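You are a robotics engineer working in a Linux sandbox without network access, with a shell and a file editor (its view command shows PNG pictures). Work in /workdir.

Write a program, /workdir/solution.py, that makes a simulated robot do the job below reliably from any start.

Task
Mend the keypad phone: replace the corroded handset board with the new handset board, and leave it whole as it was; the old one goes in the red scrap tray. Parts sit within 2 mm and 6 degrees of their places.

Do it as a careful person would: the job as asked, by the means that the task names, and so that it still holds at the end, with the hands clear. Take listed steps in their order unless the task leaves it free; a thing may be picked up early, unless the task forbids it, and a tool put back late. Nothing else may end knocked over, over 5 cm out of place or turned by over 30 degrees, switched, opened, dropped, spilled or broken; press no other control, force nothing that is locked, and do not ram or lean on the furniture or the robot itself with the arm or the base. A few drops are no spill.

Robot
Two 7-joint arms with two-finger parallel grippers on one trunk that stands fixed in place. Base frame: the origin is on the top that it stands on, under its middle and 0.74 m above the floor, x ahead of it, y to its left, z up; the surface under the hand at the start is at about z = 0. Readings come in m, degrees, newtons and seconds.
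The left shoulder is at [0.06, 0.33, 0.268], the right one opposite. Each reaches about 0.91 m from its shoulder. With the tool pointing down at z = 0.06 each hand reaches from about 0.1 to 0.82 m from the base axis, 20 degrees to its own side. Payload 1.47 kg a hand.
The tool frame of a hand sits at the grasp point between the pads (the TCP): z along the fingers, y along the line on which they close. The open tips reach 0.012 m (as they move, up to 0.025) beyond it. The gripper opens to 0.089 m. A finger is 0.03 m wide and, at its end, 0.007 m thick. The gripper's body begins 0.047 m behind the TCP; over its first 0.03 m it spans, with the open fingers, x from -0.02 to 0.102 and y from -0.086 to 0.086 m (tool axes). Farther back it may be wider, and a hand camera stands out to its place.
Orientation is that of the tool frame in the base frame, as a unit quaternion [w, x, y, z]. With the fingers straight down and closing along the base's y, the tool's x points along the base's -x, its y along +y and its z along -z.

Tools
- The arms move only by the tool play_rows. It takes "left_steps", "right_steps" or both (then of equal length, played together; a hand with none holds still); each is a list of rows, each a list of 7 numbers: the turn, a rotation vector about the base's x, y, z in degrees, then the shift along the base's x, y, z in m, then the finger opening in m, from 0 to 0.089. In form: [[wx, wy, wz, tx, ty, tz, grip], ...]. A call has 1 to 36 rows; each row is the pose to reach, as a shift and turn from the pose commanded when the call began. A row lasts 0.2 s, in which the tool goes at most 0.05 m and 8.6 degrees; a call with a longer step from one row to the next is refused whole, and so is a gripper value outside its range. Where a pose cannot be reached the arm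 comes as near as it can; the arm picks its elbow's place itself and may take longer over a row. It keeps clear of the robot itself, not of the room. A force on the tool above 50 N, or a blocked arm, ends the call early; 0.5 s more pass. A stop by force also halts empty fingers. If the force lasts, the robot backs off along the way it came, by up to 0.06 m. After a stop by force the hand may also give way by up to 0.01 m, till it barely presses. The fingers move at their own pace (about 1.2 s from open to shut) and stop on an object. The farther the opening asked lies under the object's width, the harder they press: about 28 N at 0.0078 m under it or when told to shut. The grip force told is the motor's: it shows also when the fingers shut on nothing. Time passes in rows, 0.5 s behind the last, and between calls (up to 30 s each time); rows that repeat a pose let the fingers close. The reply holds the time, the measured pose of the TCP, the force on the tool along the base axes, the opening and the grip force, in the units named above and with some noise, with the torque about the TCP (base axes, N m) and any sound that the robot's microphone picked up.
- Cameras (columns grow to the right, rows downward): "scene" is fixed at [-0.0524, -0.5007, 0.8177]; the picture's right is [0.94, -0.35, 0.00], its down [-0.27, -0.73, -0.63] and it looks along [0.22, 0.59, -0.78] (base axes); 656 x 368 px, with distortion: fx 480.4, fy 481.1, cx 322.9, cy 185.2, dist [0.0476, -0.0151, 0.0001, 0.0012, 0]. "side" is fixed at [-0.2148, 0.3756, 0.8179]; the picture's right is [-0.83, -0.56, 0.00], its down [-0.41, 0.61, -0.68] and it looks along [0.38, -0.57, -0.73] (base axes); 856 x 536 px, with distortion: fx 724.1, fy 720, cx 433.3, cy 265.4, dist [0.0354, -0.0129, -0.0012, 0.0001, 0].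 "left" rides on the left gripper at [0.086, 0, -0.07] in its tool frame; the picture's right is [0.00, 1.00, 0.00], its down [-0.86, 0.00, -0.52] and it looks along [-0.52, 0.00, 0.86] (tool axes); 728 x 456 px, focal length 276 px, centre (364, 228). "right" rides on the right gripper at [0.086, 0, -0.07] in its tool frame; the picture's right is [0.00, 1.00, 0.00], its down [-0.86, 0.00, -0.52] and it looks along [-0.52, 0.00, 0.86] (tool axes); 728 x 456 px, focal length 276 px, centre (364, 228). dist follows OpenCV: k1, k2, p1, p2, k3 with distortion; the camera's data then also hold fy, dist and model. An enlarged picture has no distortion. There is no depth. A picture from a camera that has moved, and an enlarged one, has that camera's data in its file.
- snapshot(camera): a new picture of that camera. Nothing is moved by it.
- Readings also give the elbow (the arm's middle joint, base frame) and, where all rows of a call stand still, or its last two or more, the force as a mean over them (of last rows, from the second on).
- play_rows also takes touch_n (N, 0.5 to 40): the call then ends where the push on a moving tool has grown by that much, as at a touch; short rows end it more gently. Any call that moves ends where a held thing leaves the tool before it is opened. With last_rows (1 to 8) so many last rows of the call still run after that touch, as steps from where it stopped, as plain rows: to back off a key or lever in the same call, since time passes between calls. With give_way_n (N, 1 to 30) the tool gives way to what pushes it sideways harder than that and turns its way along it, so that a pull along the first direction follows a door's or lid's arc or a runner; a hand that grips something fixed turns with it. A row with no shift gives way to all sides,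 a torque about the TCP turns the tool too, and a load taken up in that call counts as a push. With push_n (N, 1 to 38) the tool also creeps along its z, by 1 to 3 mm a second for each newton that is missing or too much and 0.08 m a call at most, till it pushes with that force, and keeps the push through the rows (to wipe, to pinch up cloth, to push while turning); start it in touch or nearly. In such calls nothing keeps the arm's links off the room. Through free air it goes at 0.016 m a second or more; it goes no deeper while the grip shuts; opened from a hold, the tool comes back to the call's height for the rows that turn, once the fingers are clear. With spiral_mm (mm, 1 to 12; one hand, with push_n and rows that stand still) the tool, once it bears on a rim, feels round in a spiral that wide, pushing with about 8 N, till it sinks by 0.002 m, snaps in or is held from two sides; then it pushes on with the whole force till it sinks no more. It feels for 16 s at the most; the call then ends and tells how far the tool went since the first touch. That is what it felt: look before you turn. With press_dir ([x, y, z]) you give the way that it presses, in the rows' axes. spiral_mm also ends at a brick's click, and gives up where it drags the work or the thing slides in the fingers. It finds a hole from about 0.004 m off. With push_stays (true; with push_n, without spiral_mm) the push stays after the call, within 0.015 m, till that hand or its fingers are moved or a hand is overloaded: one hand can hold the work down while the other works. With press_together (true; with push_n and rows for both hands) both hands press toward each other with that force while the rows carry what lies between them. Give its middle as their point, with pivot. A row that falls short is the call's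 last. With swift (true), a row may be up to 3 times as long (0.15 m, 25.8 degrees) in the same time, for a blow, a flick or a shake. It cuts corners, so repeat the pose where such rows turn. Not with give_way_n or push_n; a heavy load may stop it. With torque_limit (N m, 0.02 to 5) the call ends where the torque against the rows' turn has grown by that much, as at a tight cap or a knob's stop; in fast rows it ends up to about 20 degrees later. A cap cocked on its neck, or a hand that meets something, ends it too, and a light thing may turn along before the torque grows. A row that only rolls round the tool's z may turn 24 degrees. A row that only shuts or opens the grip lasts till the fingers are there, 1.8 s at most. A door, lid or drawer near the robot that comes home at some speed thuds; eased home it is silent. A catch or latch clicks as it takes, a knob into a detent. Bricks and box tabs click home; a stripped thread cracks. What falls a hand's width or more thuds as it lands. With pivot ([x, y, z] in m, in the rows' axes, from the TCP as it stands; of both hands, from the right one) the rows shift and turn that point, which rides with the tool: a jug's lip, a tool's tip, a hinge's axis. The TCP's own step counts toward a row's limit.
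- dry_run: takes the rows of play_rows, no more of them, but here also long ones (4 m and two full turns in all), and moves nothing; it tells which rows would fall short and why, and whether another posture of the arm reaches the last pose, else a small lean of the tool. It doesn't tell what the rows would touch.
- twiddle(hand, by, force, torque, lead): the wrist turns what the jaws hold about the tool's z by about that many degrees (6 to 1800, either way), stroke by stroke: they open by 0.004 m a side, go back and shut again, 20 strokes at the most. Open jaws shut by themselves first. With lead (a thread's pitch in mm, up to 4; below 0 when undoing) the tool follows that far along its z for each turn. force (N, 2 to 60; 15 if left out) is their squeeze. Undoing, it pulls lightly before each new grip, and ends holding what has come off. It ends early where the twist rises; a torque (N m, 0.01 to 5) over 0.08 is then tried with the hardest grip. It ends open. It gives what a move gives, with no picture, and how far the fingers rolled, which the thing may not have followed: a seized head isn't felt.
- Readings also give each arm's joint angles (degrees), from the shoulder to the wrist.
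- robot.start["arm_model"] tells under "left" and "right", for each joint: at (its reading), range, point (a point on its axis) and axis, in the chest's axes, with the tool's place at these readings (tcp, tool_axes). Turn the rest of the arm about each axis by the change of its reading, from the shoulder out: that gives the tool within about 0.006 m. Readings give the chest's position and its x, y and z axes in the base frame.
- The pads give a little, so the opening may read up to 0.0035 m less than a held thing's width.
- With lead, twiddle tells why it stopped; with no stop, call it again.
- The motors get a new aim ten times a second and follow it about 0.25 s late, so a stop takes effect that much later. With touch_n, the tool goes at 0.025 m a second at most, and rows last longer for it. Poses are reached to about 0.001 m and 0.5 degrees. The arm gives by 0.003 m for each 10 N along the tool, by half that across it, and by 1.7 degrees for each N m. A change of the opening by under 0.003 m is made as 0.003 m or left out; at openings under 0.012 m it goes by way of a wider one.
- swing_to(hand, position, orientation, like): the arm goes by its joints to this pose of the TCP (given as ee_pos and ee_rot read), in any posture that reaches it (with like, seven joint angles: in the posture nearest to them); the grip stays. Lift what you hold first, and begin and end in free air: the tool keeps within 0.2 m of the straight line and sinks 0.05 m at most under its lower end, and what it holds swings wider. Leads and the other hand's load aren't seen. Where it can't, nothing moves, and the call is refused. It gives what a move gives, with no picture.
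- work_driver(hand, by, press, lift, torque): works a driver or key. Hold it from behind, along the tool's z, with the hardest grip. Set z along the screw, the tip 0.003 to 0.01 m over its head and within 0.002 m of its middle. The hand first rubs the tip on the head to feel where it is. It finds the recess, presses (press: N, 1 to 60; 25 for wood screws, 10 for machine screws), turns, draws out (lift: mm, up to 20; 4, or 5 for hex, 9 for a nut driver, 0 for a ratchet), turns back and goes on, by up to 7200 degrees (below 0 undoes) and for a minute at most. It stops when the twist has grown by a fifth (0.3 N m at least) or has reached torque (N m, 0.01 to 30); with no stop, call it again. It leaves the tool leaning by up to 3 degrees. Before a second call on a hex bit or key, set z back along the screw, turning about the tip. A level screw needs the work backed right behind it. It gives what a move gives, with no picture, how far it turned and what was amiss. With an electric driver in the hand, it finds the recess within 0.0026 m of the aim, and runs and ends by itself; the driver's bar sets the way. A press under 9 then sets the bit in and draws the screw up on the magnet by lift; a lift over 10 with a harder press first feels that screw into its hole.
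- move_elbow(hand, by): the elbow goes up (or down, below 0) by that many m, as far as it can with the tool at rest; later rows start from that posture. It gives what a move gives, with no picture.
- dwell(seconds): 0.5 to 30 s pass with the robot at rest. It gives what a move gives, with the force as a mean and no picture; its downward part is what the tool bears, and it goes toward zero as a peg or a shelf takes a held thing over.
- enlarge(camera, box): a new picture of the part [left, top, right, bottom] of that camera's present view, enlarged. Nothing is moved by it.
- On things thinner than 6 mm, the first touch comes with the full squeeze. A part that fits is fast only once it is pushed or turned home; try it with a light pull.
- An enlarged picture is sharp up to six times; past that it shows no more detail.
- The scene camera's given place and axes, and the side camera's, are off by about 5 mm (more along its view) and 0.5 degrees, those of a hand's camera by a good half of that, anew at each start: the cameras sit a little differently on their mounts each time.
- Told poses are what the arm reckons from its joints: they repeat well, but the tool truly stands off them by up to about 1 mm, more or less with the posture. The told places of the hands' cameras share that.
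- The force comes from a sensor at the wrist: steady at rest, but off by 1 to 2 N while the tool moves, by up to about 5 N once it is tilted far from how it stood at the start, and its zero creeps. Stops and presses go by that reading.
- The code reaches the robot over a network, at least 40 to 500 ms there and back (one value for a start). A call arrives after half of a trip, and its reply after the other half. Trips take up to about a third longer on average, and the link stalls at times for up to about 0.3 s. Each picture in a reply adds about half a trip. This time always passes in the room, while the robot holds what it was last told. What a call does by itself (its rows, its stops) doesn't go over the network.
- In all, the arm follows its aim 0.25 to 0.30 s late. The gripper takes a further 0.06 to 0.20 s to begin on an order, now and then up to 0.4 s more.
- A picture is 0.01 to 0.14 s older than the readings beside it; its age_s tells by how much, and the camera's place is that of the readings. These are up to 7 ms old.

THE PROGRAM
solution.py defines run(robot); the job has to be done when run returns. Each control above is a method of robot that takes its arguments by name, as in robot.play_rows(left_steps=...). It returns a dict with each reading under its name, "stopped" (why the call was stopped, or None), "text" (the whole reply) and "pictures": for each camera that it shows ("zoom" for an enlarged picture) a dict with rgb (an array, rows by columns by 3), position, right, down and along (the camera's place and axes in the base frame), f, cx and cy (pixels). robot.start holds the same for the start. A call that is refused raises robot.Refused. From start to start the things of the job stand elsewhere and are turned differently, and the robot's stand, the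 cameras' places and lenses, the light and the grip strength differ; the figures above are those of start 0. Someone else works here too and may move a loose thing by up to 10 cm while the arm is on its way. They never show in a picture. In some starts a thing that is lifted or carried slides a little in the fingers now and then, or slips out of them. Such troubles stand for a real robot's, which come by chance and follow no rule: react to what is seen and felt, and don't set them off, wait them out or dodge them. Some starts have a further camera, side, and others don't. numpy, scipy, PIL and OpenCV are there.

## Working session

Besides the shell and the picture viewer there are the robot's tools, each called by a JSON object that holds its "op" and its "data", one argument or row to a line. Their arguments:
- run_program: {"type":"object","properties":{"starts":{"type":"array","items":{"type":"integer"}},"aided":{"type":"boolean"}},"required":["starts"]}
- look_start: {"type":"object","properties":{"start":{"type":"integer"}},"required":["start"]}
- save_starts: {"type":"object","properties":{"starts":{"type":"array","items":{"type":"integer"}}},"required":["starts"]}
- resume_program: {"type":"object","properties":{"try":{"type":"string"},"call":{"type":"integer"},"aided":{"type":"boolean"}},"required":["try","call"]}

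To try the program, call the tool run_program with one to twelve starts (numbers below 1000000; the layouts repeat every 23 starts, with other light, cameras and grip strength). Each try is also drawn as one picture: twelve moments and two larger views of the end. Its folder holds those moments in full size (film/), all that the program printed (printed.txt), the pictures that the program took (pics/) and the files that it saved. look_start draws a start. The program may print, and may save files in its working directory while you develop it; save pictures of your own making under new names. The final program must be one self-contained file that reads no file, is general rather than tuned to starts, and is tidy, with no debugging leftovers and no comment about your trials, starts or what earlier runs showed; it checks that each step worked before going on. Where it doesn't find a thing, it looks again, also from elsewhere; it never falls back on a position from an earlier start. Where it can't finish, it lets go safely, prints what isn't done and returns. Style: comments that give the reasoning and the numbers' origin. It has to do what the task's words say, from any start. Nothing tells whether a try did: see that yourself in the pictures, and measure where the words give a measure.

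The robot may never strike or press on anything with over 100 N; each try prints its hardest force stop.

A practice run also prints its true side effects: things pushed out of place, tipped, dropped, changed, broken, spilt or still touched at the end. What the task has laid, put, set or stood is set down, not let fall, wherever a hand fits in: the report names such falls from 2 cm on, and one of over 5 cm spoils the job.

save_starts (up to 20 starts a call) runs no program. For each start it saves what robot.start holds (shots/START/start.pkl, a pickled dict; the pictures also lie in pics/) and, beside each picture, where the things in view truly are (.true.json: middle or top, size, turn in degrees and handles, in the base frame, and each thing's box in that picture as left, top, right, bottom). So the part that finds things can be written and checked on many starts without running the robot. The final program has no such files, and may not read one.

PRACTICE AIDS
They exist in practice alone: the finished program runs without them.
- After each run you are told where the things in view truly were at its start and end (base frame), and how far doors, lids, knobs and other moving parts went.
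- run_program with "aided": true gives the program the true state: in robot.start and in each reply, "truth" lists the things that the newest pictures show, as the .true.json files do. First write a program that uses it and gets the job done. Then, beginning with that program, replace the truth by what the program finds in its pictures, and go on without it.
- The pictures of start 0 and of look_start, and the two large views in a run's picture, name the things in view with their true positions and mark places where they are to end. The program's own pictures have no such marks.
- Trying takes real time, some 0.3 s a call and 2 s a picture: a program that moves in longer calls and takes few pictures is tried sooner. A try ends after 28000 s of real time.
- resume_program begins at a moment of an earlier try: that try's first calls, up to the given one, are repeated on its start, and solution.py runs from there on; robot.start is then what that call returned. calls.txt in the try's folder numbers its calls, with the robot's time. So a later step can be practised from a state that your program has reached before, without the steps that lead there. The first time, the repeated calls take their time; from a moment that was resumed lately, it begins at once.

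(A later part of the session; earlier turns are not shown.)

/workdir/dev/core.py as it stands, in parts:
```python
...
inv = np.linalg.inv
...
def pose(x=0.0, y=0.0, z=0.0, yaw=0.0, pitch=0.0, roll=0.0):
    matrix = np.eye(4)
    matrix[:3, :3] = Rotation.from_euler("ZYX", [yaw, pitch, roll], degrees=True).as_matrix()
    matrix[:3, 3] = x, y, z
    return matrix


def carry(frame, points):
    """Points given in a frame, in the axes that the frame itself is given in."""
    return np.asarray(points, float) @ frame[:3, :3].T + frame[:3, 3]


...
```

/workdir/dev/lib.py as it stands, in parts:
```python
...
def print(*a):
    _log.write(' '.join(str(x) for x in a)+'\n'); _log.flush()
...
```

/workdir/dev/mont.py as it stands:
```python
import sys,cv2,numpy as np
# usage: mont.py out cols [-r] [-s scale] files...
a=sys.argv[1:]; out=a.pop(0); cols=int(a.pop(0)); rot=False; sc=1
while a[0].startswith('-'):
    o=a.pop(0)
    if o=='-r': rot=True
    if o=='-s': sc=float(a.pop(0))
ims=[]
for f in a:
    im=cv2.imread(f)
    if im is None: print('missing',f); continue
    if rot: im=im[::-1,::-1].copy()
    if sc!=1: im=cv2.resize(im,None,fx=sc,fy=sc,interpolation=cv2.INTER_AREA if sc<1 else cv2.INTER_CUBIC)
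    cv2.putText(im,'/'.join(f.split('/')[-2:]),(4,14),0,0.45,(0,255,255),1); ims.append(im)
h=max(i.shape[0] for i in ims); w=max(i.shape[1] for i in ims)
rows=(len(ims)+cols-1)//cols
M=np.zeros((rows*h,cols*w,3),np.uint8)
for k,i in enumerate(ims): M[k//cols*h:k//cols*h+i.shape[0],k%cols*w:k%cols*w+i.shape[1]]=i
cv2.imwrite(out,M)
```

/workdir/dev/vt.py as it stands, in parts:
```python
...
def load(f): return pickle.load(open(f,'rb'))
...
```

```bash
cd /workdir; python3 dev/mont.py /tmp/m.png 3 -s 0.75 runs/006_start0/in_0.png runs/007_start0/key_g_0.png runs/007_start0/dis_g_0.png runs/007_start0/cap_g_0.png runs/007_start0/old_0.png runs/014_start0/nb_j_0.png runs/008_start1/z01.png runs/008_start0/f50.png runs/014_start0/tray_b.png; cat runs/007_start0/log.txt | cut -c1-170 | grep -v "^  T" | head -70
```

```text
settle 118.3 [0.163, 0.0013, 0.0553] [0.23, -0.23, 0.34] F [0.2, -0.2, 0.0] T [0.04, 0.03, 0.0] w 0.0447 0.0 
key touch 121.0 [0.1633, 0.0015, 0.0516] [0.23, -0.23, 0.23] F [0.0, -0.1, 0.1] T [-0.02, 0.0, 0.0] w 0.0447 0.2 stopped in row 9 (right hand): the force on the tool chan
tip z 0.028325354701633845
back 122.2 [0.1632, 0.0017, 0.0529] [0.23, -0.23, 0.34] F [0.2, -0.3, 0.2] T [0.06, 0.01, 0.0] w 0.0447 0.1 
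grip 124.2 [0.1636, 0.0016, 0.055] [0.11, -0.23, 0.23] F [-0.1, -2.1, 5.8] T [-0.1, 0.04, 0.0] w 0.0336 1.8 
lift 127.2 [0.1634, 0.0012, 0.0572] [0.23, -0.23, 0.34] F [0.1, 0.0, 0.0] T [0.0, 0.0, 0.0] w 0.0328 0.3 
lift 128.3 [0.1628, 0.0007, 0.0822] [0.23, -0.34, 0.34] F [0.0, 0.2, 0.2] T [-0.03, -0.01, 0.0] w 0.0328 0.6 
key put 134.6 [0.125, 0.1396, 0.0426] [0.23, -0.23, 0.23] F [0.0, 0.2, 0.6] T [-0.03, -0.01, 0.0] w 0.0328 0.3 stopped in row 4 (right hand): the force on the tool change
open 136.2 [0.125, 0.1396, 0.0425] [0.23, -0.23, 0.23] F [-0.3, 0.0, 0.4] T [0.01, -0.07, 0.0] w 0.0447 0.1 
settle 143.1 [0.211, 0.0009, 0.0562] [0.34, -0.23, 0.34] F [0.0, 0.0, 0.1] T [0.02, -0.02, 0.0] w 0.0447 0.1 
dis touch 147.2 [0.211, -0.0002, 0.0503] [0.46, -0.11, 0.11] F [-7.4, -0.9, 8.7] T [1.74, 0.15, 0.05] w 0.0441 14.9 stopped in row 16 (right hand): the force on the tool 
tip z 0.026901094212067024
back 148.6 [0.2103, 0.0007, 0.052] [0.46, -0.11, 0.11] F [0.3, 0.2, 1.1] T [0.01, -0.01, 0.0] w 0.0391 0.0 
grip 150.5 [0.2107, 0.0006, 0.0525] [0.34, -0.11, 0.11] F [-0.3, -0.1, 2.8] T [0.0, -0.04, 0.0] w 0.036 18.0 
lift 153.7 [0.2108, 0.0003, 0.0551] [0.23, -0.11, 0.11] F [0.1, 0.3, 0.5] T [-0.03, 0.0, 0.0] w 0.036 17.6 
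lift 154.8 [0.2108, 0.0004, 0.08] [0.23, -0.11, 0.11] F [0.4, 0.5, 0.0] T [-0.07, 0.04, -0.01] w 0.036 17.9 
dis put 162.2 [0.1999, 0.1409, 0.0395] [0.23, -0.11, 0.11] F [0.0, 0.2, 0.8] T [-0.02, -0.01, 0.0] w 0.036 18.2 stopped in row 10 (right hand): the force on the tool chan
open 163.8 [0.1999, 0.1409, 0.0394] [0.23, -0.11, 0.11] F [0.3, 0.2, 0.5] T [-0.02, 0.04, 0.0] w 0.0441 0.0 
settle 170.5 [0.239, 0.0005, 0.058] [-0.0, -0.0, 0.0] F [0.3, 0.1, 0.4] T [-0.01, 0.03, 0.0] w 0.02 0.1 
cap touch 173.5 [0.2389, 0.0008, 0.0546] [-0.0, -0.0, 0.0] F [0.3, 0.2, 0.5] T [0.01, 0.04, 0.0] w 0.02 0.3 stopped in row 10 (right hand): the force on the tool change
tip z 0.02964836647937215
back 174.7 [0.2389, 0.0008, 0.0546] [-0.0, -0.0, 0.0] F [0.2, 0.2, 0.5] T [0.0, 0.01, 0.0] w 0.02 0.1 
grip 176.8 [0.2391, 0.0006, 0.0554] [-0.0, -0.0, 0.0] F [0.2, -0.1, 0.3] T [0.03, 0.02, 0.0] w 0.0139 17.2 
lift 179.8 [0.2391, 0.0008, 0.0587] [-0.0, -0.0, 0.0] F [0.1, 0.2, 0.1] T [-0.01, 0.0, 0.0] w 0.0139 17.3 
lift 180.9 [0.239, 0.0011, 0.0843] [-0.0, -0.0, 0.0] F [0.2, 0.0, 0.3] T [0.01, 0.0, 0.0] w 0.0139 17.7 
cap put 188.3 [0.2601, 0.1403, 0.0413] [-0.0, -0.0, 0.0] F [0.0, -0.2, 0.8] T [0.01, 0.01, 0.0] w 0.0139 17.6 stopped in row 10 (right hand): the force on the tool change
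open 189.9 [0.2601, 0.1403, 0.0412] [-0.0, -0.0, 0.0] F [0.3, 0.3, 0.3] T [-0.04, 0.03, 0.0] w 0.0203 0.1 
settle 199.8 [0.1901, 0.0004, 0.051] [0.11, -0.11, -0.11] F [0.4, 0.2, 0.0] T [-0.01, 0.04, 0.0] w 0.0516 0.1 
brd touch 204.4 [0.1903, 0.0001, 0.0421] [0.11, -0.11, -0.11] F [-0.1, 0.3, 0.4] T [-0.02, -0.03, 0.0] w 0.0516 0.1 
tip z 0.01983709014003409
back 205.6 [0.1903, 0.0002, 0.0442] [-0.0, -0.11, -0.11] F [0.0, 0.2, 0.2] T [-0.01, -0.01, 0.0] w 0.0516 0.1 
grip 207.5 [0.1905, 0.0006, 0.0444] [0.11, -0.11, 0.0] F [-0.8, -0.3, 4.8] T [-0.45, 0.37, 0.2] w 0.0481 27.6 
lift 210.6 [0.1905, 0.0005, 0.0446] [0.11, -0.46, 0.0] F [2.3, 7.8, -11.3] T [-0.67, -0.12, 0.05] w 0.0481 27.6 
lift 211.9 [0.1903, 0.0005, 0.0448] [0.11, -0.8, 0.0] F [-1.3, -0.6, 3.4] T [0.33, 1.04, 0.54] w 0.0476 27.5 stopped in row 1 (right hand): the force on the tool passed 
     ['stops so far: 1, the hardest at 51 N']
```

View /tmp/m.png

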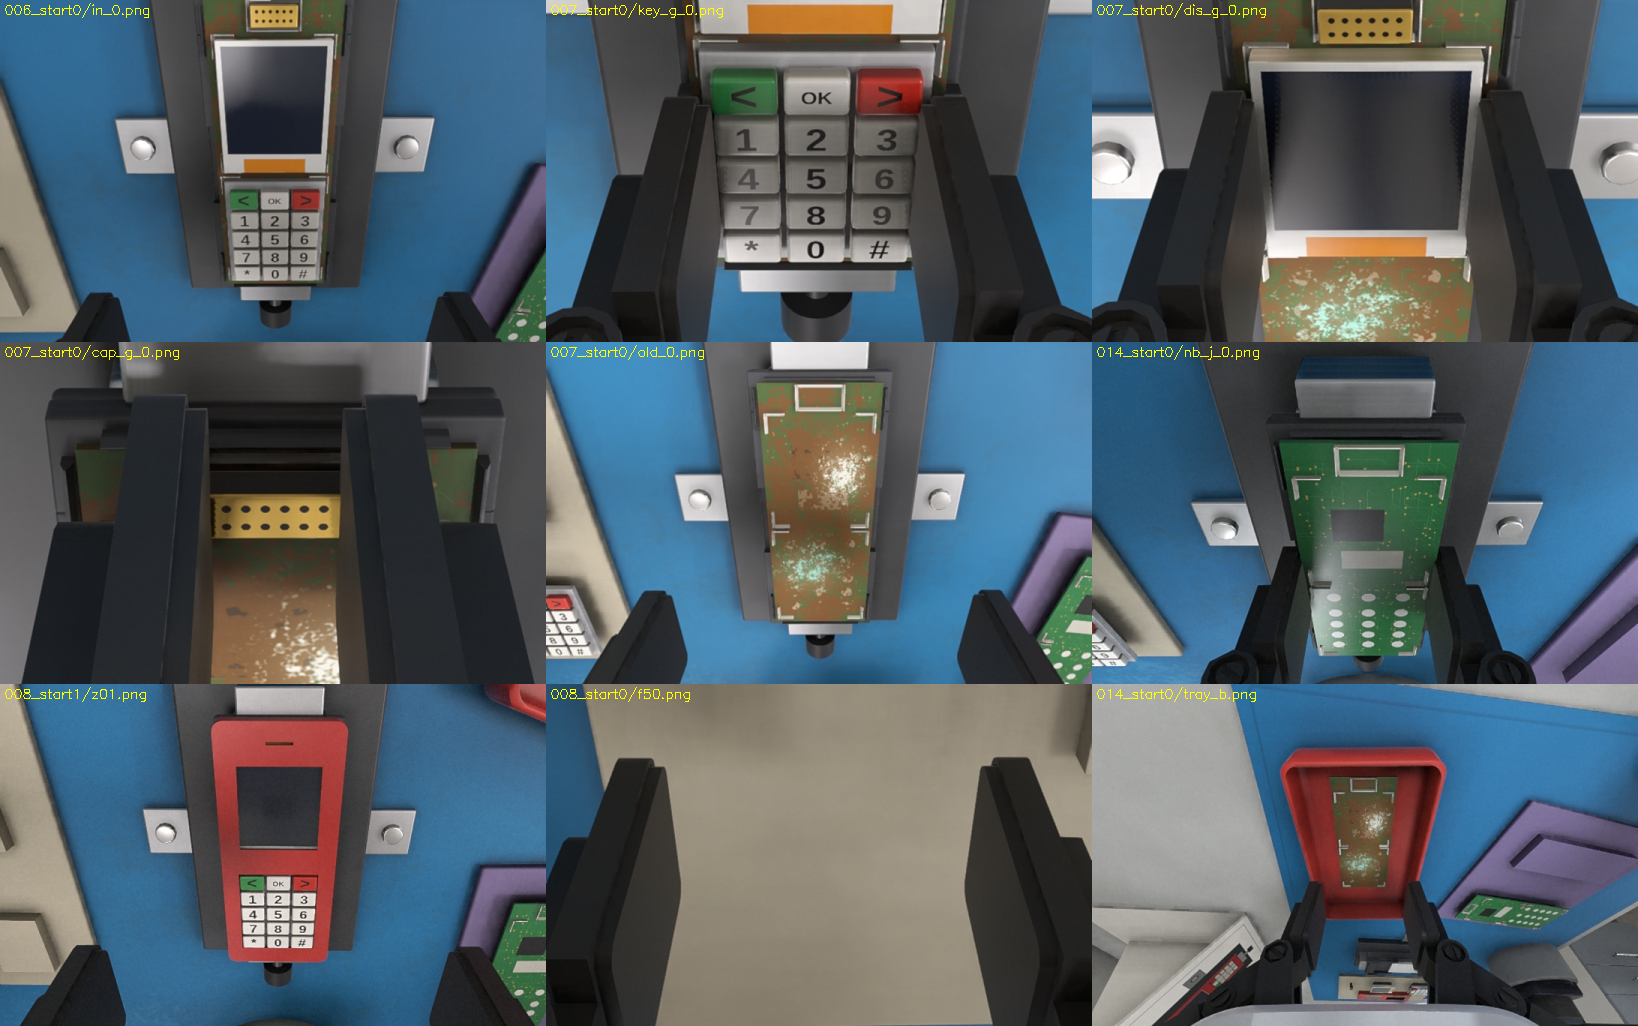

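```bash
cd /workdir; for i in 7 8 9 10 11; do echo "== e$i"; cat dev/e$i.py | cut -c1-200; done; for r in 009 010; do echo "== $r"; grep -v "^  T" runs/${r}_start0/log.txt | cut -c1-130 | head -50; done
```

```text
== e7
def run(robot):
    R=Arm(robot,'right'); R.g=0.02; R.p=np.array([0.19,0,0.07]); R.R=ori(180)
    rng=np.random.default_rng(0)
    def mv(p,r,n,hold=0,**kw):
        d=np.array(p)-R.p; w=(r*R.R.inv()).as_rotvec(degrees=True)
        rows=[[*(w*min(i,n)/n),*(d*min(i,n)/n),R.g] for i in range(1,n+1+hold)]
        o=robot.play_rows(right_steps=[[float(x) for x in q] for q in rows],**kw); R.p=np.array(p); R.R=r
        return np.r_[(np.array(o['right_ee_pos'])-p)*1000,(q2R(o['right_ee_rot'])*r.inv()).as_rotvec(degrees=True)]
    np.set_printoptions(precision=2,suppress=True,linewidth=200)
    for name,dz,dyaw,n,hold,kw in [('z2',0.002,0,1,0,{}),('z3',0.003,0,1,0,{}),('z3h',0.003,0,1,3,{}),('z6',0.006,0,1,0,{}),('z6y2',0.006,2,1,0,{}),('z3y1',0.003,1,1,0,{}),('z12',0.012,4,1,0,{}),('z12
        E=[];U=[]
        for k in range(6):
            p=np.array([0.19,0,0.07])+rng.uniform(-1,1,3)*0.0005; r=ori(180+rng.uniform(-.3,.3),rng.uniform(-.3,.3))
            U.append(mv(p+[0,0,dz],Rot.from_euler('z',dyaw,degrees=True)*r,1))
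            E.append(mv(p,r,n,hold,**kw))
        E=np.array(E);U=np.array(U)
        print(name,'mean',E.mean(0),'sd',E.std(0),'| up mean',U.mean(0),'sd',U.std(0))
        if name in('z3','z6y2','z4/8'): print(np.c_[U,E])
== e8
def run(robot):
    R=Arm(robot,'right'); R.g=0.02; R.p=np.array([0.19,0,0.07]); R.R=ori(180)
    rng=np.random.default_rng(0)
    def mv(p,r,n=1,hold=0,**kw):
        d=np.array(p)-R.p; w=(r*R.R.inv()).as_rotvec(degrees=True)
        rows=[[*(w*min(i,n)/n),*(d*min(i,n)/n),R.g] for i in range(1,n+1+hold)]
        o=robot.play_rows(right_steps=[[float(x) for x in q] for q in rows],**kw); R.p=np.array(p); R.R=r
        return np.r_[(np.array(o['right_ee_pos'])-[0.19,0,0.07])*1000,(q2R(o['right_ee_rot'])*ori(180).inv()).as_rotvec(degrees=True)]
    np.set_printoptions(precision=1,suppress=True,linewidth=250)
    P=np.array([0.19,0,0.07])
    for ax in (0,1):
        seq=list(np.arange(0,4.01,0.25))+list(np.arange(3.75,-0.01,-0.25))
        A=np.array([mv(P+np.eye(3)[ax]*s/1000,ori(180)) for s in seq])
        print('cmd',np.array(seq)); print(A[:,:3].T)
    seq=[]
    for j in (1.5,2,2.5,3,3.5,4,4.5,5,6,7,8,10): seq+=[j,0]
    A=np.array([mv(P+np.eye(3)[0]*s/1000,ori(180)) for s in seq])
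    print('cmd',np.array(seq)); print(A[:,:3].T)
    np.set_printoptions(precision=2)
    for k in range(8):
        p=P+rng.uniform(-1,1,3)*0.001; r=ori(180+rng.uniform(-.5,.5))
        o=robot.swing_to(hand='right',position=[float(x) for x in p],orientation=R2q(r),like=robot.start['right_joint angles'])
        print('swing',o['clock'],np.r_[(np.array(o['right_ee_pos'])-p)*1000,(q2R(o['right_ee_rot'])*r.inv()).as_rotvec(degrees=True)])
        R.p=p;R.R=r
        e=mv(p-[0,0,0.004],r,4); e[:3]-=(p-P-[0,0,0.004])*1000; print('   then down',e)
== e9
def settle(R,p,Rt,tol=0.0003,n=6):
    p=np.array(p)
    for i in range(n):
        o=R.last; e=p-np.array(o['right_ee_pos'])
        if np.abs(e[:2]).max()<tol: break
        R.go(p+[0.003*np.cos(i*2.4),0.003*np.sin(i*2.4),0.003],Rt); R.go(p,Rt,tag='settle')
def run(robot):
    R=Arm(robot,'right'); R.g=0.089; R.p=np.array([0.18,0,0.085]); R.R=ori(180)
    Y=0.0006
    R.go([0.19,Y,0.075],g=0.045)
    z=0.031+tip(0.045)
    R.go([0.19,Y,z]); settle(R,[0.19,Y,z],ori(180))
    look(robot,'ob_a',[([0.21,0,0.027],200)])
    o=R.by([0,0,-0.009],step=0.0005,touch_n=1.5,tag='old touch'); print('tip z',o['right_ee_pos'][2]-tip(0.045))
    R.by([0,0,0.001],tag='back')
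    o=R.go(g=0.038,hold=2,tag='grip')
    look(robot,'ob_g',[([0.22,0,0.027],200)])
    if o['right_grip_width']>0.044: return
    R.by([0,0,0.006],step=0.001,touch_n=5,tag='lift'); R.by([0,0,0.04],tag='lift')
    look(robot,'ob_h',[([0.22,0,0.07],200)])
    R.go([0.27,-0.207,0.1],ori(96),tag='tray')
    look(robot,'tray_a')
    R.go([0.27,-0.207,0.012+tip(0.042)],tag='tray')
    o=R.by([0,0,-0.009],step=0.0007,touch_n=1.5,tag='tray touch'); print('tip z',o['right_ee_pos'][2]-tip(0.042))
    R.by([0,0,0.0005]); R.go(g=0.05,hold=1,tag='open'); R.go([0.27,-0.207,0.1])
    look(robot,'tray_b')
    R.go([0.15,-0.139,0.1],ori(172),g=0.089,tag='new')
    look(robot,'nb_a',[([0.108,-0.139,0.015],130)])
    R.go([0.09,-0.139,0.08],ori(172),tag='new')
    look(robot,'nb_b',[([0.108,-0.139,0.015],170),([0.14,-0.143,0.015],90),([0.075,-0.135,0.015],70)])
    R.go([0.108,-0.139,0.02+tip(0.054)],g=0.054,tag='new')
    look(robot,'nb_c',[([0.135,-0.143,0.015],200)])
    R.go([0.108,-0.139,0.012+tip(0.042)],step=0.001,touch_n=1.5,tag='new')
    o=R.go(g=0.038,hold=2,tag='grip')
    look(robot,'nb_g',[([0.135,-0.143,0.015],200)])
    R.by([0,0,0.05],tag='lift')
    look(robot,'nb_h',[([0.135,-0.143,0.065],200)])
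    R.go([0.19,Y,0.085],ori(180))
    z=0.030+tip(0.042)
    R.go([0.19,Y,z]); settle(R,[0.19,Y,z],ori(180))
    look(robot,'nb_i',[([0.22,0,0.03],200)])
    o=R.by([0,0,-0.009],step=0.0005,touch_n=2,tag='in touch'); print('tip z',o['right_ee_pos'][2]-tip(0.042))
    look(robot,'nb_j',[([0.22,0,0.03],200)])
    R.go(g=0.046,hold=1,tag='open'); R.go([0.19,Y,0.085],ori(180)); R.go([0.18,0,0.085],g=0.089)
    look(robot,'nb_k',[([0.195,0,0.027],200),([0.235,0,0.027],80),([0.15,0,0.027],70)])
== e10
def dry(robot,A,p,R):
    w=(R*A.R.inv()).as_rotvec(degrees=True); d=np.array(p)-A.p
    rows=[[*map(float,w),float(d[0]),float(d[1]),float(d[2]+0.05),0.05],[*map(float,w),*map(float,d),0.05]]
    try: return robot.dry_run(**{A.side+'_steps':rows})['text'].replace('\n',' | ')
    except robot.Refused as e: return 'REF '+str(e)
def run(robot):
    R=Arm(robot,'right'); R.g=0.089; R.p=np.array([0.18,0,0.085]); R.R=ori(180)
    Y=0.0006
    R.go([0.19,Y,0.075],g=0.045)
    for dx in (-2,-1.5,-1,-0.5,0,0.5,1,1.5,2):
        R.go([0.19+dx*1e-3+0.003,Y+0.002,0.056],ori(180)); R.go([0.19+dx*1e-3,Y,0.052])
        o=R.by([0,0,-0.009],step=0.0005,touch_n=1.5,tag='probe'); print(dx,'tip z',o['right_ee_pos'][2]-tip(0.045))
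    R.go([0.19,0,0.09],ori(180),tag='up'); print(R.last['right_joint angles'])
    for p in [(0.114,-0.145),(0.108,-0.139),(0.1,-0.1),(0.086,-0.101),(0.056,-0.118),(0.047,-0.147),(0.15,-0.15),(0.13,-0.14),(0.15,-0.2)]:
        for yaw in (180,0):
            print('R',p,yaw,dry(robot,R,[*p,0.036],ori(yaw)))
    R.go([0.25,-0.2,0.2]); R.go([0.35,-0.3,0.3])
    L=Arm(robot,'left')
    o=robot.swing_to(hand='left',position=[0.2,0.05,0.25],orientation=R2q(ori(180)),like=[-66,-20,0,145,0,55,-66]); L.sync(o); print(o['left_joint angles'])
    L.go([0.19,0,0.1],tag='L'); print(L.last['left_joint angles'])
    for p in [(0.114,-0.145),(0.108,-0.139),(0.1,-0.1),(0.086,-0.101),(0.056,-0.118),(0.047,-0.147),(0.15,-0.15),(0.05,-0.2),(0.0,-0.15),(0.15,-0.2),(0.27,-0.22),(0.125,0.14),(0.185,0.215),(0.2,0.14),
        for yaw in (180,0):
            print('L',p,yaw,dry(robot,L,[*p,0.036],ori(yaw)))
== e11
def corner(o,c): return (np.array(o['right_ee_pos'])+q2R(o['right_ee_rot']).apply(c)).round(4).tolist()
def run(robot):
    R=Arm(robot,'right'); R.g=0.089; R.p=np.array([0.18,0,0.085]); R.R=ori(180)
    Y=0.0006; w=0.045
    R.go([0.19,Y,0.075],g=w)
    for s in (1,-1):
        Q=Rot.from_euler('y',12*s,degrees=True)*ori(180)
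        cs=[np.array([a,0,tip(w)]) for a in (0.015,-0.015)]
        c=min(cs,key=lambda c:Q.apply(c)[2]); sg=np.sign(Q.apply(c-[0,0,tip(w)])[0])
        R.go(np.array([0.19+sg*0.008,Y,0.035])-Q.apply(c),Q)
        R.go(np.array([0.19+sg*0.008,Y,0.029])-Q.apply(c),Q)
        o=R.by([0,0,-0.011],step=0.0005,touch_n=1.5,tag='down'); print(s,sg,'corner',corner(o,c))
        look(robot,f'n{s}',[([0.205,0.022,0.025],61)])
        R.by([0,0,0.001])
        o=R.by([sg*0.012,0,0],step=0.0005,touch_n=1.5,tag='side'); print(s,sg,'corner',corner(o,c))
        look(robot,f'm{s}',[([0.205,0.022,0.025],61)])
        R.by([-sg*0.002,0,0]); R.by([0,0,0.015])
== 009
z2 mean [-0.34  0.11 -0.29 -0.19  0.   -0.34] sd [0.44 0.28 0.2  0.05 0.1  0.14] | up mean [-0.39  0.22  0.03 -0.15  0.   -0.34] s
z3 mean [-0.18  0.3   0.1  -0.13 -0.18 -0.36] sd [0.27 0.24 0.42 0.04 0.15 0.07] | up mean [-0.35  0.25 -0.   -0.11 -0.16 -0.32] s
[[-0.39  0.61 -0.44 -0.11 -0.1  -0.25 -0.49  0.41  0.56 -0.11 -0.1  -0.25]
 [-0.21  0.21 -0.09 -0.11 -0.2  -0.37 -0.21  0.51  0.31 -0.11 -0.31 -0.37]
 [-0.47  0.38  0.21 -0.12 -0.18 -0.48 -0.47  0.38 -0.19 -0.12 -0.18 -0.48]
 [ 0.21 -0.03  0.18 -0.11  0.09 -0.32  0.11 -0.03 -0.22 -0.11  0.09 -0.32]
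 [-0.89  0.26  0.02 -0.12 -0.21 -0.19  0.21 -0.04 -0.48 -0.23 -0.21 -0.31]
 [-0.35  0.05  0.1  -0.12 -0.38 -0.3  -0.25  0.55  0.6  -0.12 -0.38 -0.41]]
z3h mean [-0.07  0.17  0.16 -0.11 -0.16 -0.42] sd [0.35 0.19 0.33 0.   0.11 0.11] | up mean [-0.05  0.09  0.15 -0.11 -0.16 -0.4 ] 
z6 mean [-0.32  0.04  0.27 -0.23 -0.05 -0.32] sd [0.23 0.33 0.2  0.   0.2  0.03] | up mean [-0.22  0.21  0.1  -0.11 -0.05 -0.31] s
z6y2 mean [-0.32  0.21  0.3  -0.23 -0.17 -0.19] sd [0.41 0.22 0.22 0.07 0.12 0.09] | up mean [-0.31  0.31  0.07 -0.19 -0.17 -0.37]
[[-0.54  0.07 -0.07 -0.11 -0.26 -0.66 -0.64  0.37  0.43 -0.23 -0.26 -0.15]
 [-0.24  0.81 -0.03 -0.11 -0.24 -0.28 -0.44  0.11  0.27 -0.12 -0.24 -0.35]
 [ 0.11 -0.15  0.09 -0.22 -0.25 -0.43  0.21 -0.05 -0.11 -0.23 -0.24 -0.15]
 [-0.51  0.78  0.17 -0.22 -0.2  -0.1  -0.91  0.08  0.47 -0.34 -0.19 -0.16]
 [-0.85  0.21  0.25 -0.23 -0.17 -0.41 -0.35  0.61  0.55 -0.23 -0.17 -0.25]
 [ 0.19  0.16 -0.02 -0.23  0.08 -0.35  0.19  0.16  0.18 -0.23  0.08 -0.06]]
z3y1 mean [-0.21  0.15 -0.06 -0.17 -0.03 -0.34] sd [0.23 0.22 0.33 0.06 0.14 0.16] | up mean [-0.23  0.22  0.21 -0.17 -0.05 -0.38]
z12 mean [-0.37 -0.24  0.05 -0.19 -0.07 -0.34] sd [0.26 0.2  0.18 0.09 0.09 0.11] | up mean [-0.24 -0.    0.33 -0.09 -0.13 -0.41] 
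z12/4 mean [-0.29  0.18  0.07 -0.1  -0.06 -0.3 ] sd [0.25 0.38 0.26 0.08 0.12 0.16] | up mean [-0.39  0.09  0.39 -0.02 -0.1  -0.4 
z4/8 mean [-0.32  0.09  0.3   0.04 -0.16 -0.43] sd [0.37 0.18 0.27 0.05 0.11 0.15] | up mean [-0.38  0.2  -0.03  0.04 -0.16 -0.41]
[[-0.48  0.54  0.2   0.   -0.16 -0.45 -0.58  0.24 -0.1   0.   -0.16 -0.45]
 [-0.    0.24 -0.21  0.   -0.14 -0.2   0.1   0.24  0.39  0.   -0.14 -0.2 ]
 [-0.18  0.47 -0.09  0.   -0.35 -0.63  0.12  0.27  0.51  0.   -0.35 -0.63]
 [-0.72  0.12  0.41  0.   -0.17 -0.58 -0.72  0.02  0.21  0.   -0.17 -0.58]
 [-0.1  -0.12  0.    0.11  0.03 -0.29 -0.1  -0.22  0.7   0.11  0.03 -0.29]
 [-0.82 -0.04 -0.51  0.11 -0.19 -0.29 -0.72 -0.04  0.09  0.11 -0.19 -0.4 ]]
z6t mean [-0.57  0.39  0.36 -0.04 -0.15 -0.43] sd [0.35 0.22 0.31 0.11 0.12 0.14] | up mean [-0.37  0.23  0.27 -0.02 -0.15 -0.45] 
== 010
cmd [0.  0.2 0.5 0.8 1.  1.2 1.5 1.8 2.  2.2 2.5 2.8 3.  3.2 3.5 3.8 4.  3.8 3.5 3.2 3.  2.8 2.5 2.2 2.  1.8 1.5 1.2 1.  0.8 0.5 0
[[-0.4 -0.4 -0.4  0.6  0.5  0.5  1.6  1.5  1.8  1.8  2.8  2.7  2.7  3.8  3.7  3.7  3.7  3.7  3.7  3.7  2.7  2.7  2.7  2.7  1.9  2.
 [ 0.4  0.4  0.4 -0.1  0.   0.  -0.6 -0.6  0.5  0.4  0.1  0.1  0.1 -0.3 -0.2 -0.2 -0.2 -0.2 -0.2 -0.2  0.  -0.1 -0.1 -0.1  0.6  0.
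 [ 0.7  0.7  0.7  0.6  0.6  0.6  0.4  0.4  0.4  0.3  0.3  0.3  0.3  0.3  0.3  0.3  0.3  0.3  0.3  0.3  0.4  0.4  0.3  0.3  0.1  0.
cmd [0.  0.2 0.5 0.8 1.  1.2 1.5 1.8 2.  2.2 2.5 2.8 3.  3.2 3.5 3.8 4.  3.8 3.5 3.2 3.  2.8 2.5 2.2 2.  1.8 1.5 1.2 1.  0.8 0.5 0
[[-0.5 -0.5 -0.5 -0.5 -0.5 -0.1 -0.1 -0.1 -0.1 -0.1 -0.7 -0.6 -0.6 -0.6 -0.5 -0.5 -0.5 -0.5 -0.5 -0.8 -0.8 -0.8 -0.8 -0.8 -0.1 -0.
 [ 0.3  0.3  0.3  0.3  0.3  1.2  1.1  1.1  1.1  1.1  2.8  2.7  2.7  2.7  3.3  3.2  3.2  3.2  3.2  2.5  2.5  2.5  2.5  2.5  1.1  1.
 [ 0.2  0.2  0.2  0.2  0.2 -0.1 -0.1 -0.1 -0.1 -0.1 -0.1 -0.1 -0.1 -0.1  0.   0.   0.   0.   0.   0.   0.   0.   0.   0.  -0.2 -0.
cmd [ 1.5  0.   2.   0.   2.5  0.   3.   0.   3.5  0.   4.   0.   4.5  0.   5.   0.   6.   0.   7.   0.   8.   0.  10.   0. ]
[[ 0.5 -0.5  1.7 -0.7  1.7 -0.7  2.3 -1.   2.7 -0.6  3.8 -0.9  3.8 -0.7  4.2 -0.5  5.4 -0.1  6.5 -0.4  7.5 -0.1  9.6 -0.1]
 [ 0.1  0.3 -0.5  0.4  0.4  0.2 -0.   0.   0.   0.  -0.4 -0.1 -0.4  0.1 -0.5  0.1  0.1 -0.1  0.   0.2 -0.2 -0.5 -0.2  0.1]
 [-0.2 -0.3 -0.5 -0.2 -0.4 -0.3 -0.5 -0.5 -0.5  0.4  0.4  0.4  0.5  0.3  0.3  0.2  0.3  0.3  0.2  0.2  0.   0.1 -0.1 -0.2]]
swing 212.9 [-0.37  0.56 -0.28 -0.23 -0.11 -0.09]
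   then down [-0.77 -0.34  0.42 -0.23 -0.11 -0.57]
swing 215.8 [-0.03  0.77  0.19 -0.11 -0.11 -0.11]
   then down [-0.33 -0.33 -0.31 -0.23 -0.11  0.11]
swing 218.8 [ 0.11 -0.27  0.17 -0.12 -0.11  0.04]
   then down [ 0.51 -0.07  0.47 -0.23 -0.11 -0.46]
swing 221.7 [ 0.19 -0.27 -0.06 -0.11 -0.11 -0.13]
   then down [ 0.09  0.03  0.14 -0.23 -0.11 -0.46]
swing 224.7 [ 0.47  0.02  0.3  -0.11 -0.11 -0.38]
   then down [ 0.17 -0.08  0.3  -0.23 -0.11 -0.46]
swing 227.6 [-0.46  0.25 -0.14 -0.11 -0.11 -0.03]
   then down [-0.16  0.55  0.16 -0.23 -0.11  0.11]
swing 230.4 [-0.43  0.43  0.11 -0.23 -0.12  0.21]
   then down [-0.23  0.33 -0.69 -0.23 -0.11  0.57]
swing 233.4 [-0.27  0.4   0.22 -0.11 -0.11  0.23]
   then down [-0.27 -0.    0.12 -0.23 -0.11  0.23]
```

```bash
cd /workdir; ls runs/014_start0/pics | wc -l; wc -l runs/014_start0/calls.txt; head -c 900 dev/e6.py; echo; python3 - <<'E'
import json,glob,pickle,numpy as np,sys
sys.path.insert(0,'dev')
from core import *
np.set_printoptions(precision=2,suppress=True,linewidth=200)
for s in range(23):
    st=pickle.load(open(f'shots/{s}/start.pkl','rb'))
    th={}
    for f in glob.glob(f'shots/{s}/**/*.true.json',recursive=True):
        d=json.load(open(f))
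        for t in (d['things'] if isinstance(d,dict) else d): th[t['name']]=t
    l=th.get('leaflet',{})
    o=[]
    for side in('left','right'):
        p=st['pictures'][side]; q=st[side+'_ee_rot']; T=pose(*np.multiply(st[side+'_ee_pos'],1000)); T[:3,:3]=Rotation.from_quat([*q[1:],q[0]]).as_matrix()
        o.append((T[:3,3].round().astype(int).tolist(),carry(inv(T),np.multiply(p['position'],1000)).round(1).tolist(),p['f'],p['rgb'].shape[:2],p.get('dist')))
    print(s,l.get('centre'),l.get('size'),l.get('yaw'),*o)
print({k:v for k,v in pickle.load(open('runs/014_start0/nb_b_0.pkl','rb')).items() if k!='rgb'})
print(st['arm_model']['left'])
E
```

```text
68
221 runs/014_start0/calls.txt
def run(robot):
    L=Arm(robot,'left'); R=Arm(robot,'right')
    L.go([0.42,0.1,0.36]); L.go([0.33,0.52,0.36],ori(40),step=0.045)
    R.go([0.27,-0.15,0.30])
    o=robot.swing_to(hand='right',position=[0.2,-0.02,0.22],orientation=R2q(ori(180)),like=[66,-20,0,145,0,55,66]); R.show(o,'swing'); R.sync(o)
    k=0
    def view(p,r,half,P=(0.19,0,0.033)):
        nonlocal k
        R.go(p,r,hold=1)
        o=robot.snapshot(camera='right'); pic=o['pictures']['right']; pic['o']={a:b for a,b in o.items() if a.startswith('right')}; save(f'v{k:02d}',pic)
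        u,v=proj(pic,P); hh=half*456/728
        o=robot.enlarge(camera='right',box=[int(max(0,u-half)),int(max(0,v-hh)),int(u+half),int(v+hh)]); pic=o['pictures']['zoom']; pic['o']={a:b for a,b in o.items() if a.startswith('right')}; save(f'z{k:02d}',pic)
        k+=1
    view([0.19,0,0.17],ori(180),150)
    for yaw in (180,135,90,225,270): view(
0 [0.486, 0.122, 0.133] [0.42, 0.193, 0.265] -89.0 ([461, 43, 257], [86.1, -0.3, -69.9], 276.0, (456, 728), None) ([400, -234, 268], [86.6, 0.1, -70.1], 276.0, (456, 728), None)
1 [0.475, -0.034, 0.133] [0.42, 0.193, 0.265] -97.0 ([460, 57, 270], [86.2, 0.2, -69.7], 276.0, (456, 728), None) ([389, -252, 316], [86.6, -0.6, -70.3], 276.0, (456, 728), None)
2 [0.469, -0.74, 0.133] [0.42, 0.193, 0.265] -90.0 ([458, 69, 266], [86.1, 0.1, -69.7], 276.0, (456, 728), None) ([436, -372, 278], [85.8, 0.0, -70.3], 276.0, (456, 728), None)
3 [0.486, 0.099, 0.133] [0.42, 0.193, 0.265] -88.0 ([382, 86, 287], [86.5, -0.3, -69.7], 276.0, (456, 728), None) ([405, -224, 310], [86.2, 0.4, -70.2], 276.0, (456, 728), None)
4 [0.501, 0.066, 0.133] [0.42, 0.193, 0.265] -82.0 ([388, 55, 312], [86.4, 0.1, -69.6], 276.0, (456, 728), None) ([386, -256, 317], [85.8, 0.2, -70.5], 276.0, (456, 728), None)
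5 [0.469, -0.74, 0.133] [0.42, 0.193, 0.265] -90.0 ([533, 86, 353], [86.5, -0.1, -69.8], 276.0, (456, 728), None) ([465, -398, 317], [86.1, 0.7, -70.3], 276.0, (456, 728), None)
6 [0.496, -0.033, 0.133] [0.42, 0.193, 0.265] -91.0 ([447, 119, 279], [86.1, 0.7, -69.8], 276.0, (456, 728), None) ([373, -274, 342], [86.4, -0.7, -70.1], 276.0, (456, 728), None)
7 [0.484, 0.052, 0.133] [0.42, 0.193, 0.265] -96.0 ([384, 78, 348], [86.4, -0.1, -70.0], 276.0, (456, 728), None) ([372, -276, 339], [86.7, 0.4, -70.4], 276.0, (456, 728), None)
8 [0.501, -0.09, 0.133] [0.42, 0.193, 0.265] -91.0 ([500, 78, 353], [86.8, 0.2, -69.7], 276.0, (456, 728), None) ([417, -263, 340], [85.7, 0.1, -70.4], 276.0, (456, 728), None)
9 [0.502, 0.047, 0.133] [0.42, 0.193, 0.265] -96.0 ([460, 52, 225], [85.9, -0.1, -70.0], 276.0, (456, 728), None) ([417, -317, 260], [86.7, 0.0, -70.5], 276.0, (456, 728), None)
10 [0.459, -0.096, 0.133] [0.42, 0.193, 0.265] -95.0 ([457, 72, 253], [86.6, -0.1, -69.9], 276.0, (456, 728), None) ([337, -200, 355], [85.8, -0.3, -70.6], 276.0, (456, 728), None)
11 [0.469, -0.74, 0.133] [0.42, 0.193, 0.265] -90.0 ([379, 95, 352], [86.3, 0.1, -69.6], 276.0, (456, 728), None) ([422, -353, 306], [85.7, -0.1, -70.2], 276.0, (456, 728), None)
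12 [0.463, -0.102, 0.133] [0.42, 0.193, 0.265] -85.0 ([381, 92, 309], [86.0, -0.1, -69.8], 276.0, (456, 728), None) ([403, -297, 280], [86.9, 0.0, -70.3], 276.0, (456, 728), None)
13 [0.469, -0.74, 0.133] [0.42, 0.193, 0.265] -90.0 ([455, 86, 260], [85.9, -0.1, -70.1], 276.0, (456, 728), None) ([454, -371, 296], [86.8, -0.1, -70.3], 276.0, (456, 728), None)
14 [0.483, 0.1, 0.133] [0.42, 0.193, 0.265] -92.0 ([442, 139, 274], [86.1, 0.4, -69.7], 276.0, (456, 728), None) ([352, -173, 337], [86.4, -0.7, -70.4], 276.0, (456, 728), None)
15 [0.469, -0.74, 0.133] [0.42, 0.193, 0.265] -90.0 ([383, 81, 286], [86.1, -0.1, -69.7], 276.0, (456, 728), None) ([491, -439, 297], [86.6, -0.3, -70.4], 276.0, (456, 728), None)
16 [0.462, -0.091, 0.133] [0.42, 0.193, 0.265] -90.0 ([458, 69, 263], [86.3, 0.2, -70.0], 276.0, (456, 728), None) ([378, -267, 355], [85.9, -0.3, -70.2], 276.0, (456, 728), None)
17 [0.467, 0.001, 0.133] [0.42, 0.193, 0.265] -85.0 ([378, 101, 302], [86.0, -0.3, -69.9], 276.0, (456, 728), None) ([379, -265, 320], [86.8, 0.6, -70.3], 276.0, (456, 728), None)
18 [0.466, 0.094, 0.133] [0.42, 0.193, 0.265] -94.0 ([386, 67, 331], [86.5, 0.6, -69.9], 276.0, (456, 728), None) ([330, -210, 355], [85.5, -0.3, -70.2], 276.0, (456, 728), None)
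19 [0.46, 0.002, 0.133] [0.42, 0.193, 0.265] -92.0 ([448, 116, 272], [86.0, 0.6, -69.7], 276.0, (456, 728), None) ([332, -208, 348], [86.1, -0.3, -70.3], 276.0, (456, 728), None)
20 [0.467, -0.009, 0.133] [0.42, 0.193, 0.265] -86.0 ([381, 93, 296], [86.3, -0.6, -69.6], 276.0, (456, 728), None) ([374, -273, 355], [86.4, 0.9, -70.1], 276.0, (456, 728), None)
21 [0.472, 0.074, 0.133] [0.42, 0.193, 0.265] -95.0 ([449, 113, 260], [86.7, 0.2, -69.7], 276.0, (456, 728), None) ([389, -251, 346], [85.4, 0.4, -70.1], 276.0, (456, 728), None)
22 [0.493, 0.037, 0.133] [0.42, 0.193, 0.265] -101.0 ([455, 85, 248], [86.3, 0.3, -69.8], 276.0, (456, 728), None) ([426, -323, 251], [86.3, -0.3, -70.1], 276.0, (456, 728), None)
{'position': array([ 0.18, -0.15,  0.13]), 'right': array([-0.14, -0.99,  0.  ]), 'down': array([-0.85,  0.12,  0.52]), 'along': array([-0.51,  0.07, -0.86]), 'f': 528.8, 'cx': 375.5, 'cy': 214.6, 'age_s': 0.022}
{'at': [28.2, -1.61, 3.6, 115.52, 0.09, 66.07, -148.27], 'range': [[-175.0, 175.0], [-116.0, 118.0], [-175.0, 175.0], [-3.0, 181.0], [-175.0, 175.0], [-95.0, 178.0], [-175.0, 175.0]], 'point': [[0.06, 0.33, 0.0], [0.06, 0.33, 0.0], [0.0528, 0.3339, 0.2929], [0.0973, 0.3062, 0.2944], [0.3902, 0.1247, 0.2264], [0.3902, 0.1247, 0.2264], [0.4548, 0.0847, 0.1294]], 'axis': [[0.0, 0.0, -1.0], [0.4726, 0.8813, 0.0], [0.0247, -0.0133, -0.9996], [0.527, 0.8498, 0.0018], [-0.7773, 0.4812, 0.4053], [0.5265, 0.8502, 0.0002], [-0.0004, -0.0001, 1.0]], 'slides': [False, False, False, False, False, False, False], 'tcp': [0.4549, 0.0848, -0.0204], 'tool_axes': [[-1.0, 0.0006, -0.0003], [0.0006, 1.0, 0.0001], [0.0004, 0.0001, -1.0]]}
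```

```bash
cd /workdir; grep -v "^  T" runs/012_start0/log.txt | cut -c1-150 | head -24; grep -v "^  T" runs/013_start0/log.txt | cut -c1-150 | head -24; cat dev/e3.py; cat runs/005_start0/printed.txt runs/005_start0/log.txt 2>/dev/null| cut -c1-250 | tail -20
```

```text
probe 201.9 [0.1876, 0.0004, 0.0504] [-0.11, 0.0, 0.0] F [-0.2, -0.1, 0.8] T [0.03, -0.03, 0.01] w 0.0452 0.0 stopped in row 6 (right hand): the force
-2 tip z 0.027125354701633846
probe 206.1 [0.1889, 0.0008, 0.05] [-0.11, 0.0, -0.11] F [0.0, 0.2, 0.6] T [-0.01, -0.02, 0.0] w 0.0452 0.2 stopped in row 5 (right hand): the force o
-1.5 tip z 0.026725354701633848
probe 210.8 [0.1892, 0.0004, 0.0502] [0.34, -0.11, 0.0] F [0.0, -0.1, 0.6] T [0.01, -0.01, 0.01] w 0.0452 0.1 stopped in row 7 (right hand): the force
-1 tip z 0.026925354701633847
probe 215.2 [0.1895, 0.0011, 0.05] [-0.11, 0.11, 0.0] F [0.2, 0.0, 0.8] T [0.01, -0.01, 0.0] w 0.0452 0.1 stopped in row 6 (right hand): the force on 
-0.5 tip z 0.026725354701633848
probe 219.4 [0.1899, 0.0002, 0.0502] [-0.11, 0.0, 0.0] F [0.2, 0.2, 0.2] T [-0.02, 0.01, 0.0] w 0.0452 0.2 stopped in row 5 (right hand): the force on
0 tip z 0.026925354701633847
probe 224.1 [0.1901, 0.0008, 0.0499] [-0.23, 0.11, 0.0] F [0.1, 0.6, 0.7] T [-0.03, 0.0, 0.01] w 0.0452 0.4 stopped in row 7 (right hand): the force o
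0.5 tip z 0.026625354701633845
probe 228.4 [0.1911, 0.0007, 0.05] [0.34, -0.11, 0.0] F [0.1, 0.2, 0.4] T [0.0, 0.0, 0.01] w 0.0452 0.2 stopped in row 6 (right hand): the force on th
1 tip z 0.026725354701633848
probe 232.8 [0.1915, 0.0009, 0.0501] [-0.11, 0.0, 0.0] F [0.1, 0.1, 1.4] T [0.02, 0.0, 0.0] w 0.0452 0.3 stopped in row 6 (right hand): the force on t
1.5 tip z 0.026825354701633844
probe 237.2 [0.1919, 0.0002, 0.0499] [0.23, -0.11, 0.11] F [0.0, 0.3, 0.5] T [0.01, -0.02, 0.01] w 0.0452 0.3 stopped in row 6 (right hand): the force
2 tip z 0.026625354701633845
up 238.5 [0.1893, -0.0007, 0.0899] [-0.11, 0.0, 0.0] F [0.0, 0.0, -0.1] T [0.02, -0.02, 0.0] w 0.0452 0.1 
[48.0, -8.5, 21.1, 151.3, 5.0, 36.8, 64.8]
R (0.114, -0.145) 180 every row is in reach
R (0.114, -0.145) 0 right hand would fall short: row 1, 2 (row 1: the arm would meet the robot's body; short by 0.041 m and 45.0 degrees; another post
R (0.108, -0.139) 180 every row is in reach
R (0.108, -0.139) 0 right hand would fall short: row 1, 2 (row 1: the arm would meet the robot's body; short by 0.04 m and 44.0 degrees; another postu
down 203.7 [0.1878, 0.0011, 0.0489] [-0.23, 11.93, 0.0] F [0.2, 0.3, 0.7] T [-0.06, 0.0, 0.01] w 0.0452 0.2 stopped in row 14 (right hand): the force 
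1 1.0 corner [0.1977, 0.001, 0.023]
side 210.4 [0.1949, 0.0005, 0.05] [-0.23, 11.93, 0.0] F [-0.4, 0.2, 0.6] T [-0.01, -0.01, 0.02] w 0.0452 0.0 stopped in row 18 (right hand): the force
1 1.0 corner [0.2048, 0.0004, 0.0241]
down 220.6 [0.192, 0.0006, 0.0492] [0.11, -11.82, 0.11] F [-0.1, 0.0, 1.0] T [-0.03, -0.02, 0.0] w 0.0452 0.1 stopped in row 15 (right hand): the forc
-1 -1.0 corner [0.1821, 0.0006, 0.0233]
side 227.1 [0.1858, 0.0008, 0.0499] [0.11, -11.82, 0.11] F [0.6, 0.1, 0.5] T [-0.03, 0.01, -0.01] w 0.0452 0.0 stopped in row 16 (right hand): the for
-1 -1.0 corner [0.1759, 0.0008, 0.024]
def run(robot):
    L=Arm(robot,'left'); R=Arm(robot,'right')
    L.go([0.42,0.1,0.36]); L.go([0.33,0.52,0.36],ori(40),step=0.045)
    R.go([0.27,-0.15,0.30])
    o=robot.swing_to(hand='right',position=[0.2,-0.02,0.22],orientation=R2q(ori(180)),like=[66,-20,0,145,0,55,66]); R.show(o,'swing'); R.sync(o)
    R.go([0.19,0,0.16],ori(180))
    look(robot,'a',[([0.05,0,0.08],130)])
    R.go([0.19,0,0.09],g=0.062)
    look(robot,'b',[([0.19,0,0.033],150)])
    # tip height at several openings, on the cream plate
    R.go([0.19,0,0.12]); R.go([0.19,0.215,0.12])
    for g in (0.048,0.036,0.012):
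        R.go([0.19,0.215,0.007+tip(g)+0.008],g=g,hold=3)
        o=R.by([0,0,-0.014],step=0.0005,touch_n=2,tag='touch')
        print(g,tip(g),o['right_ee_pos'][2]-tip(g))
        o=robot.dwell(seconds=0.5); R.show(o)
        look(robot,f'tip{int(g*1000)}',[([0.19,0.215,0.01],100)])
        R.by([0,0,0.01])
    R.go([0.19,0.215,0.12],g=0.062); R.go([0.19,0,0.12]); R.go([0.19,0,0.07])
    R.go([0.19,0,0.0265+tip(0.048)],step=0.004,touch_n=4,tag='down')
    look(robot,'c',[([0.19,0,0.033],150)])
    R.go(g=0.040,hold=3,tag='grip')
    look(robot,'d',[([0.19,0,0.033],150)])
    for i in range(8):
        R.by([0,0,0.001],hold=2,tag='pull')
    R.by([0,0,0.02],step=0.005)
    look(robot,'e',[([0.19,0,0.06],150)])
pull right t 68.3 p [0.1899, 0.0006, 0.052] q [0.0, 1.0, -0.002, 0.003] F [-0.1, 0.0, 0.0] T [0.0, -0.02, 0.0] w 0.0481 27.3 J [60.7, -1.2, 8.0, 152.5, -0.4, 28.6, 69.2] stop None
     ["right joints allow a turn about the tool's z of: [100.0, -240.0]"]
pull right t 69.9 p [0.1899, 0.0003, 0.0529] q [0.0, 1.0, -0.002, 0.003] F [-0.1, 0.3, 0.0] T [-0.04, -0.03, 0.0] w 0.0481 27.0 J [60.7, -1.4, 8.0, 152.5, -0.3, 28.8, 69.1] stop None
     ["right joints allow a turn about the tool's z of: [100.0, -240.0]"]
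pull right t 71.4 p [0.1901, 0.0006, 0.0538] q [0.0, 1.0, -0.002, 0.003] F [-0.3, -0.2, 0.0] T [0.03, -0.06, 0.0] w 0.0481 27.3 J [60.7, -1.6, 8.0, 152.5, -0.3, 29.0, 69.1] stop None
     ["right joints allow a turn about the tool's z of: [100.0, -240.0]"]
pull right t 73.0 p [0.1901, 0.0004, 0.0548] q [0.0, 1.0, -0.002, 0.003] F [-0.3, 0.2, 0.1] T [-0.03, -0.05, 0.0] w 0.0481 27.8 J [60.7, -1.7, 8.0, 152.5, -0.2, 29.2, 69.0] stop None
     ["right joints allow a turn about the tool's z of: [100.0, -240.0]"]
pull right t 74.5 p [0.1901, 0.0004, 0.0557] q [0.0, 1.0, -0.002, 0.003] F [0.1, 0.2, -0.1] T [-0.03, 0.01, 0.0] w 0.0481 27.3 J [60.7, -1.9, 8.0, 152.4, -0.2, 29.4, 69.0] stop None
     ["right joints allow a turn about the tool's z of: [100.0, -240.0]"]
pull right t 76.0 p [0.19, 0.0006, 0.0567] q [0.0, 1.0, -0.002, 0.003] F [0.0, 0.0, -0.1] T [0.01, 0.0, 0.0] w 0.0481 27.8 J [60.7, -2.1, 8.0, 152.4, -0.1, 29.6, 69.0] stop None
     ["right joints allow a turn about the tool's z of: [100.0, -240.0]"]
 right t 78.0 p [0.1898, 0.0004, 0.0777] q [0.0, 1.0, -0.001, 0.003] F [0.3, 0.2, -0.1] T [-0.03, 0.04, 0.0] w 0.0481 27.3 J [60.7, -5.9, 8.2, 151.8, 0.9, 33.9, 68.2] stop None
     ["right joints allow a turn about the tool's z of: [110.0, -240.0]"]
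   T {'name': 'new handset board', 'centre': [0.108, -0.139, 0.015], 'size': [0.042, 0.108, 0.002], 'yaw': -98.0, 'tilt': 0, 'foot_top_z': [0.014, 0.017]}
   T {'name': 'keypad', 'centre': [0.163, 0.0, 0.031], 'size': [0.037, 0.046, 0.007], 'yaw': -90.0, 'tilt': 0, 'foot_top_z': [0.027, 0.034]}
   T {'name': 'small display', 'centre': [0.211, 0.0, 0.029], 'size': [0.036, 0.043, 0.004], 'yaw': -90.0, 'tilt': 0, 'foot_top_z': [0.027, 0.031]}
   T {'name': 'receiver capsule', 'centre': [0.239, 0.0, 0.029], 'size': [0.014, 0.006, 0.004], 'yaw': -90.0, 'tilt': 0, 'foot_top_z': [0.027, 0.031]}
   T {'name': 'front cover', 'centre': [0.19, 0.0, 0.057], 'size': [0.048, 0.114, 0.007], 'yaw': -90.0, 'tilt': 0, 'foot_top_z': [0.054, 0.061]}
   T {'name': 'corroded handset board', 'centre': [0.19, 0.0, 0.027], 'size': [0.042, 0.108, 0.002], 'yaw': -90.0, 'tilt': 0, 'foot_top_z': [0.026, 0.029]}
```

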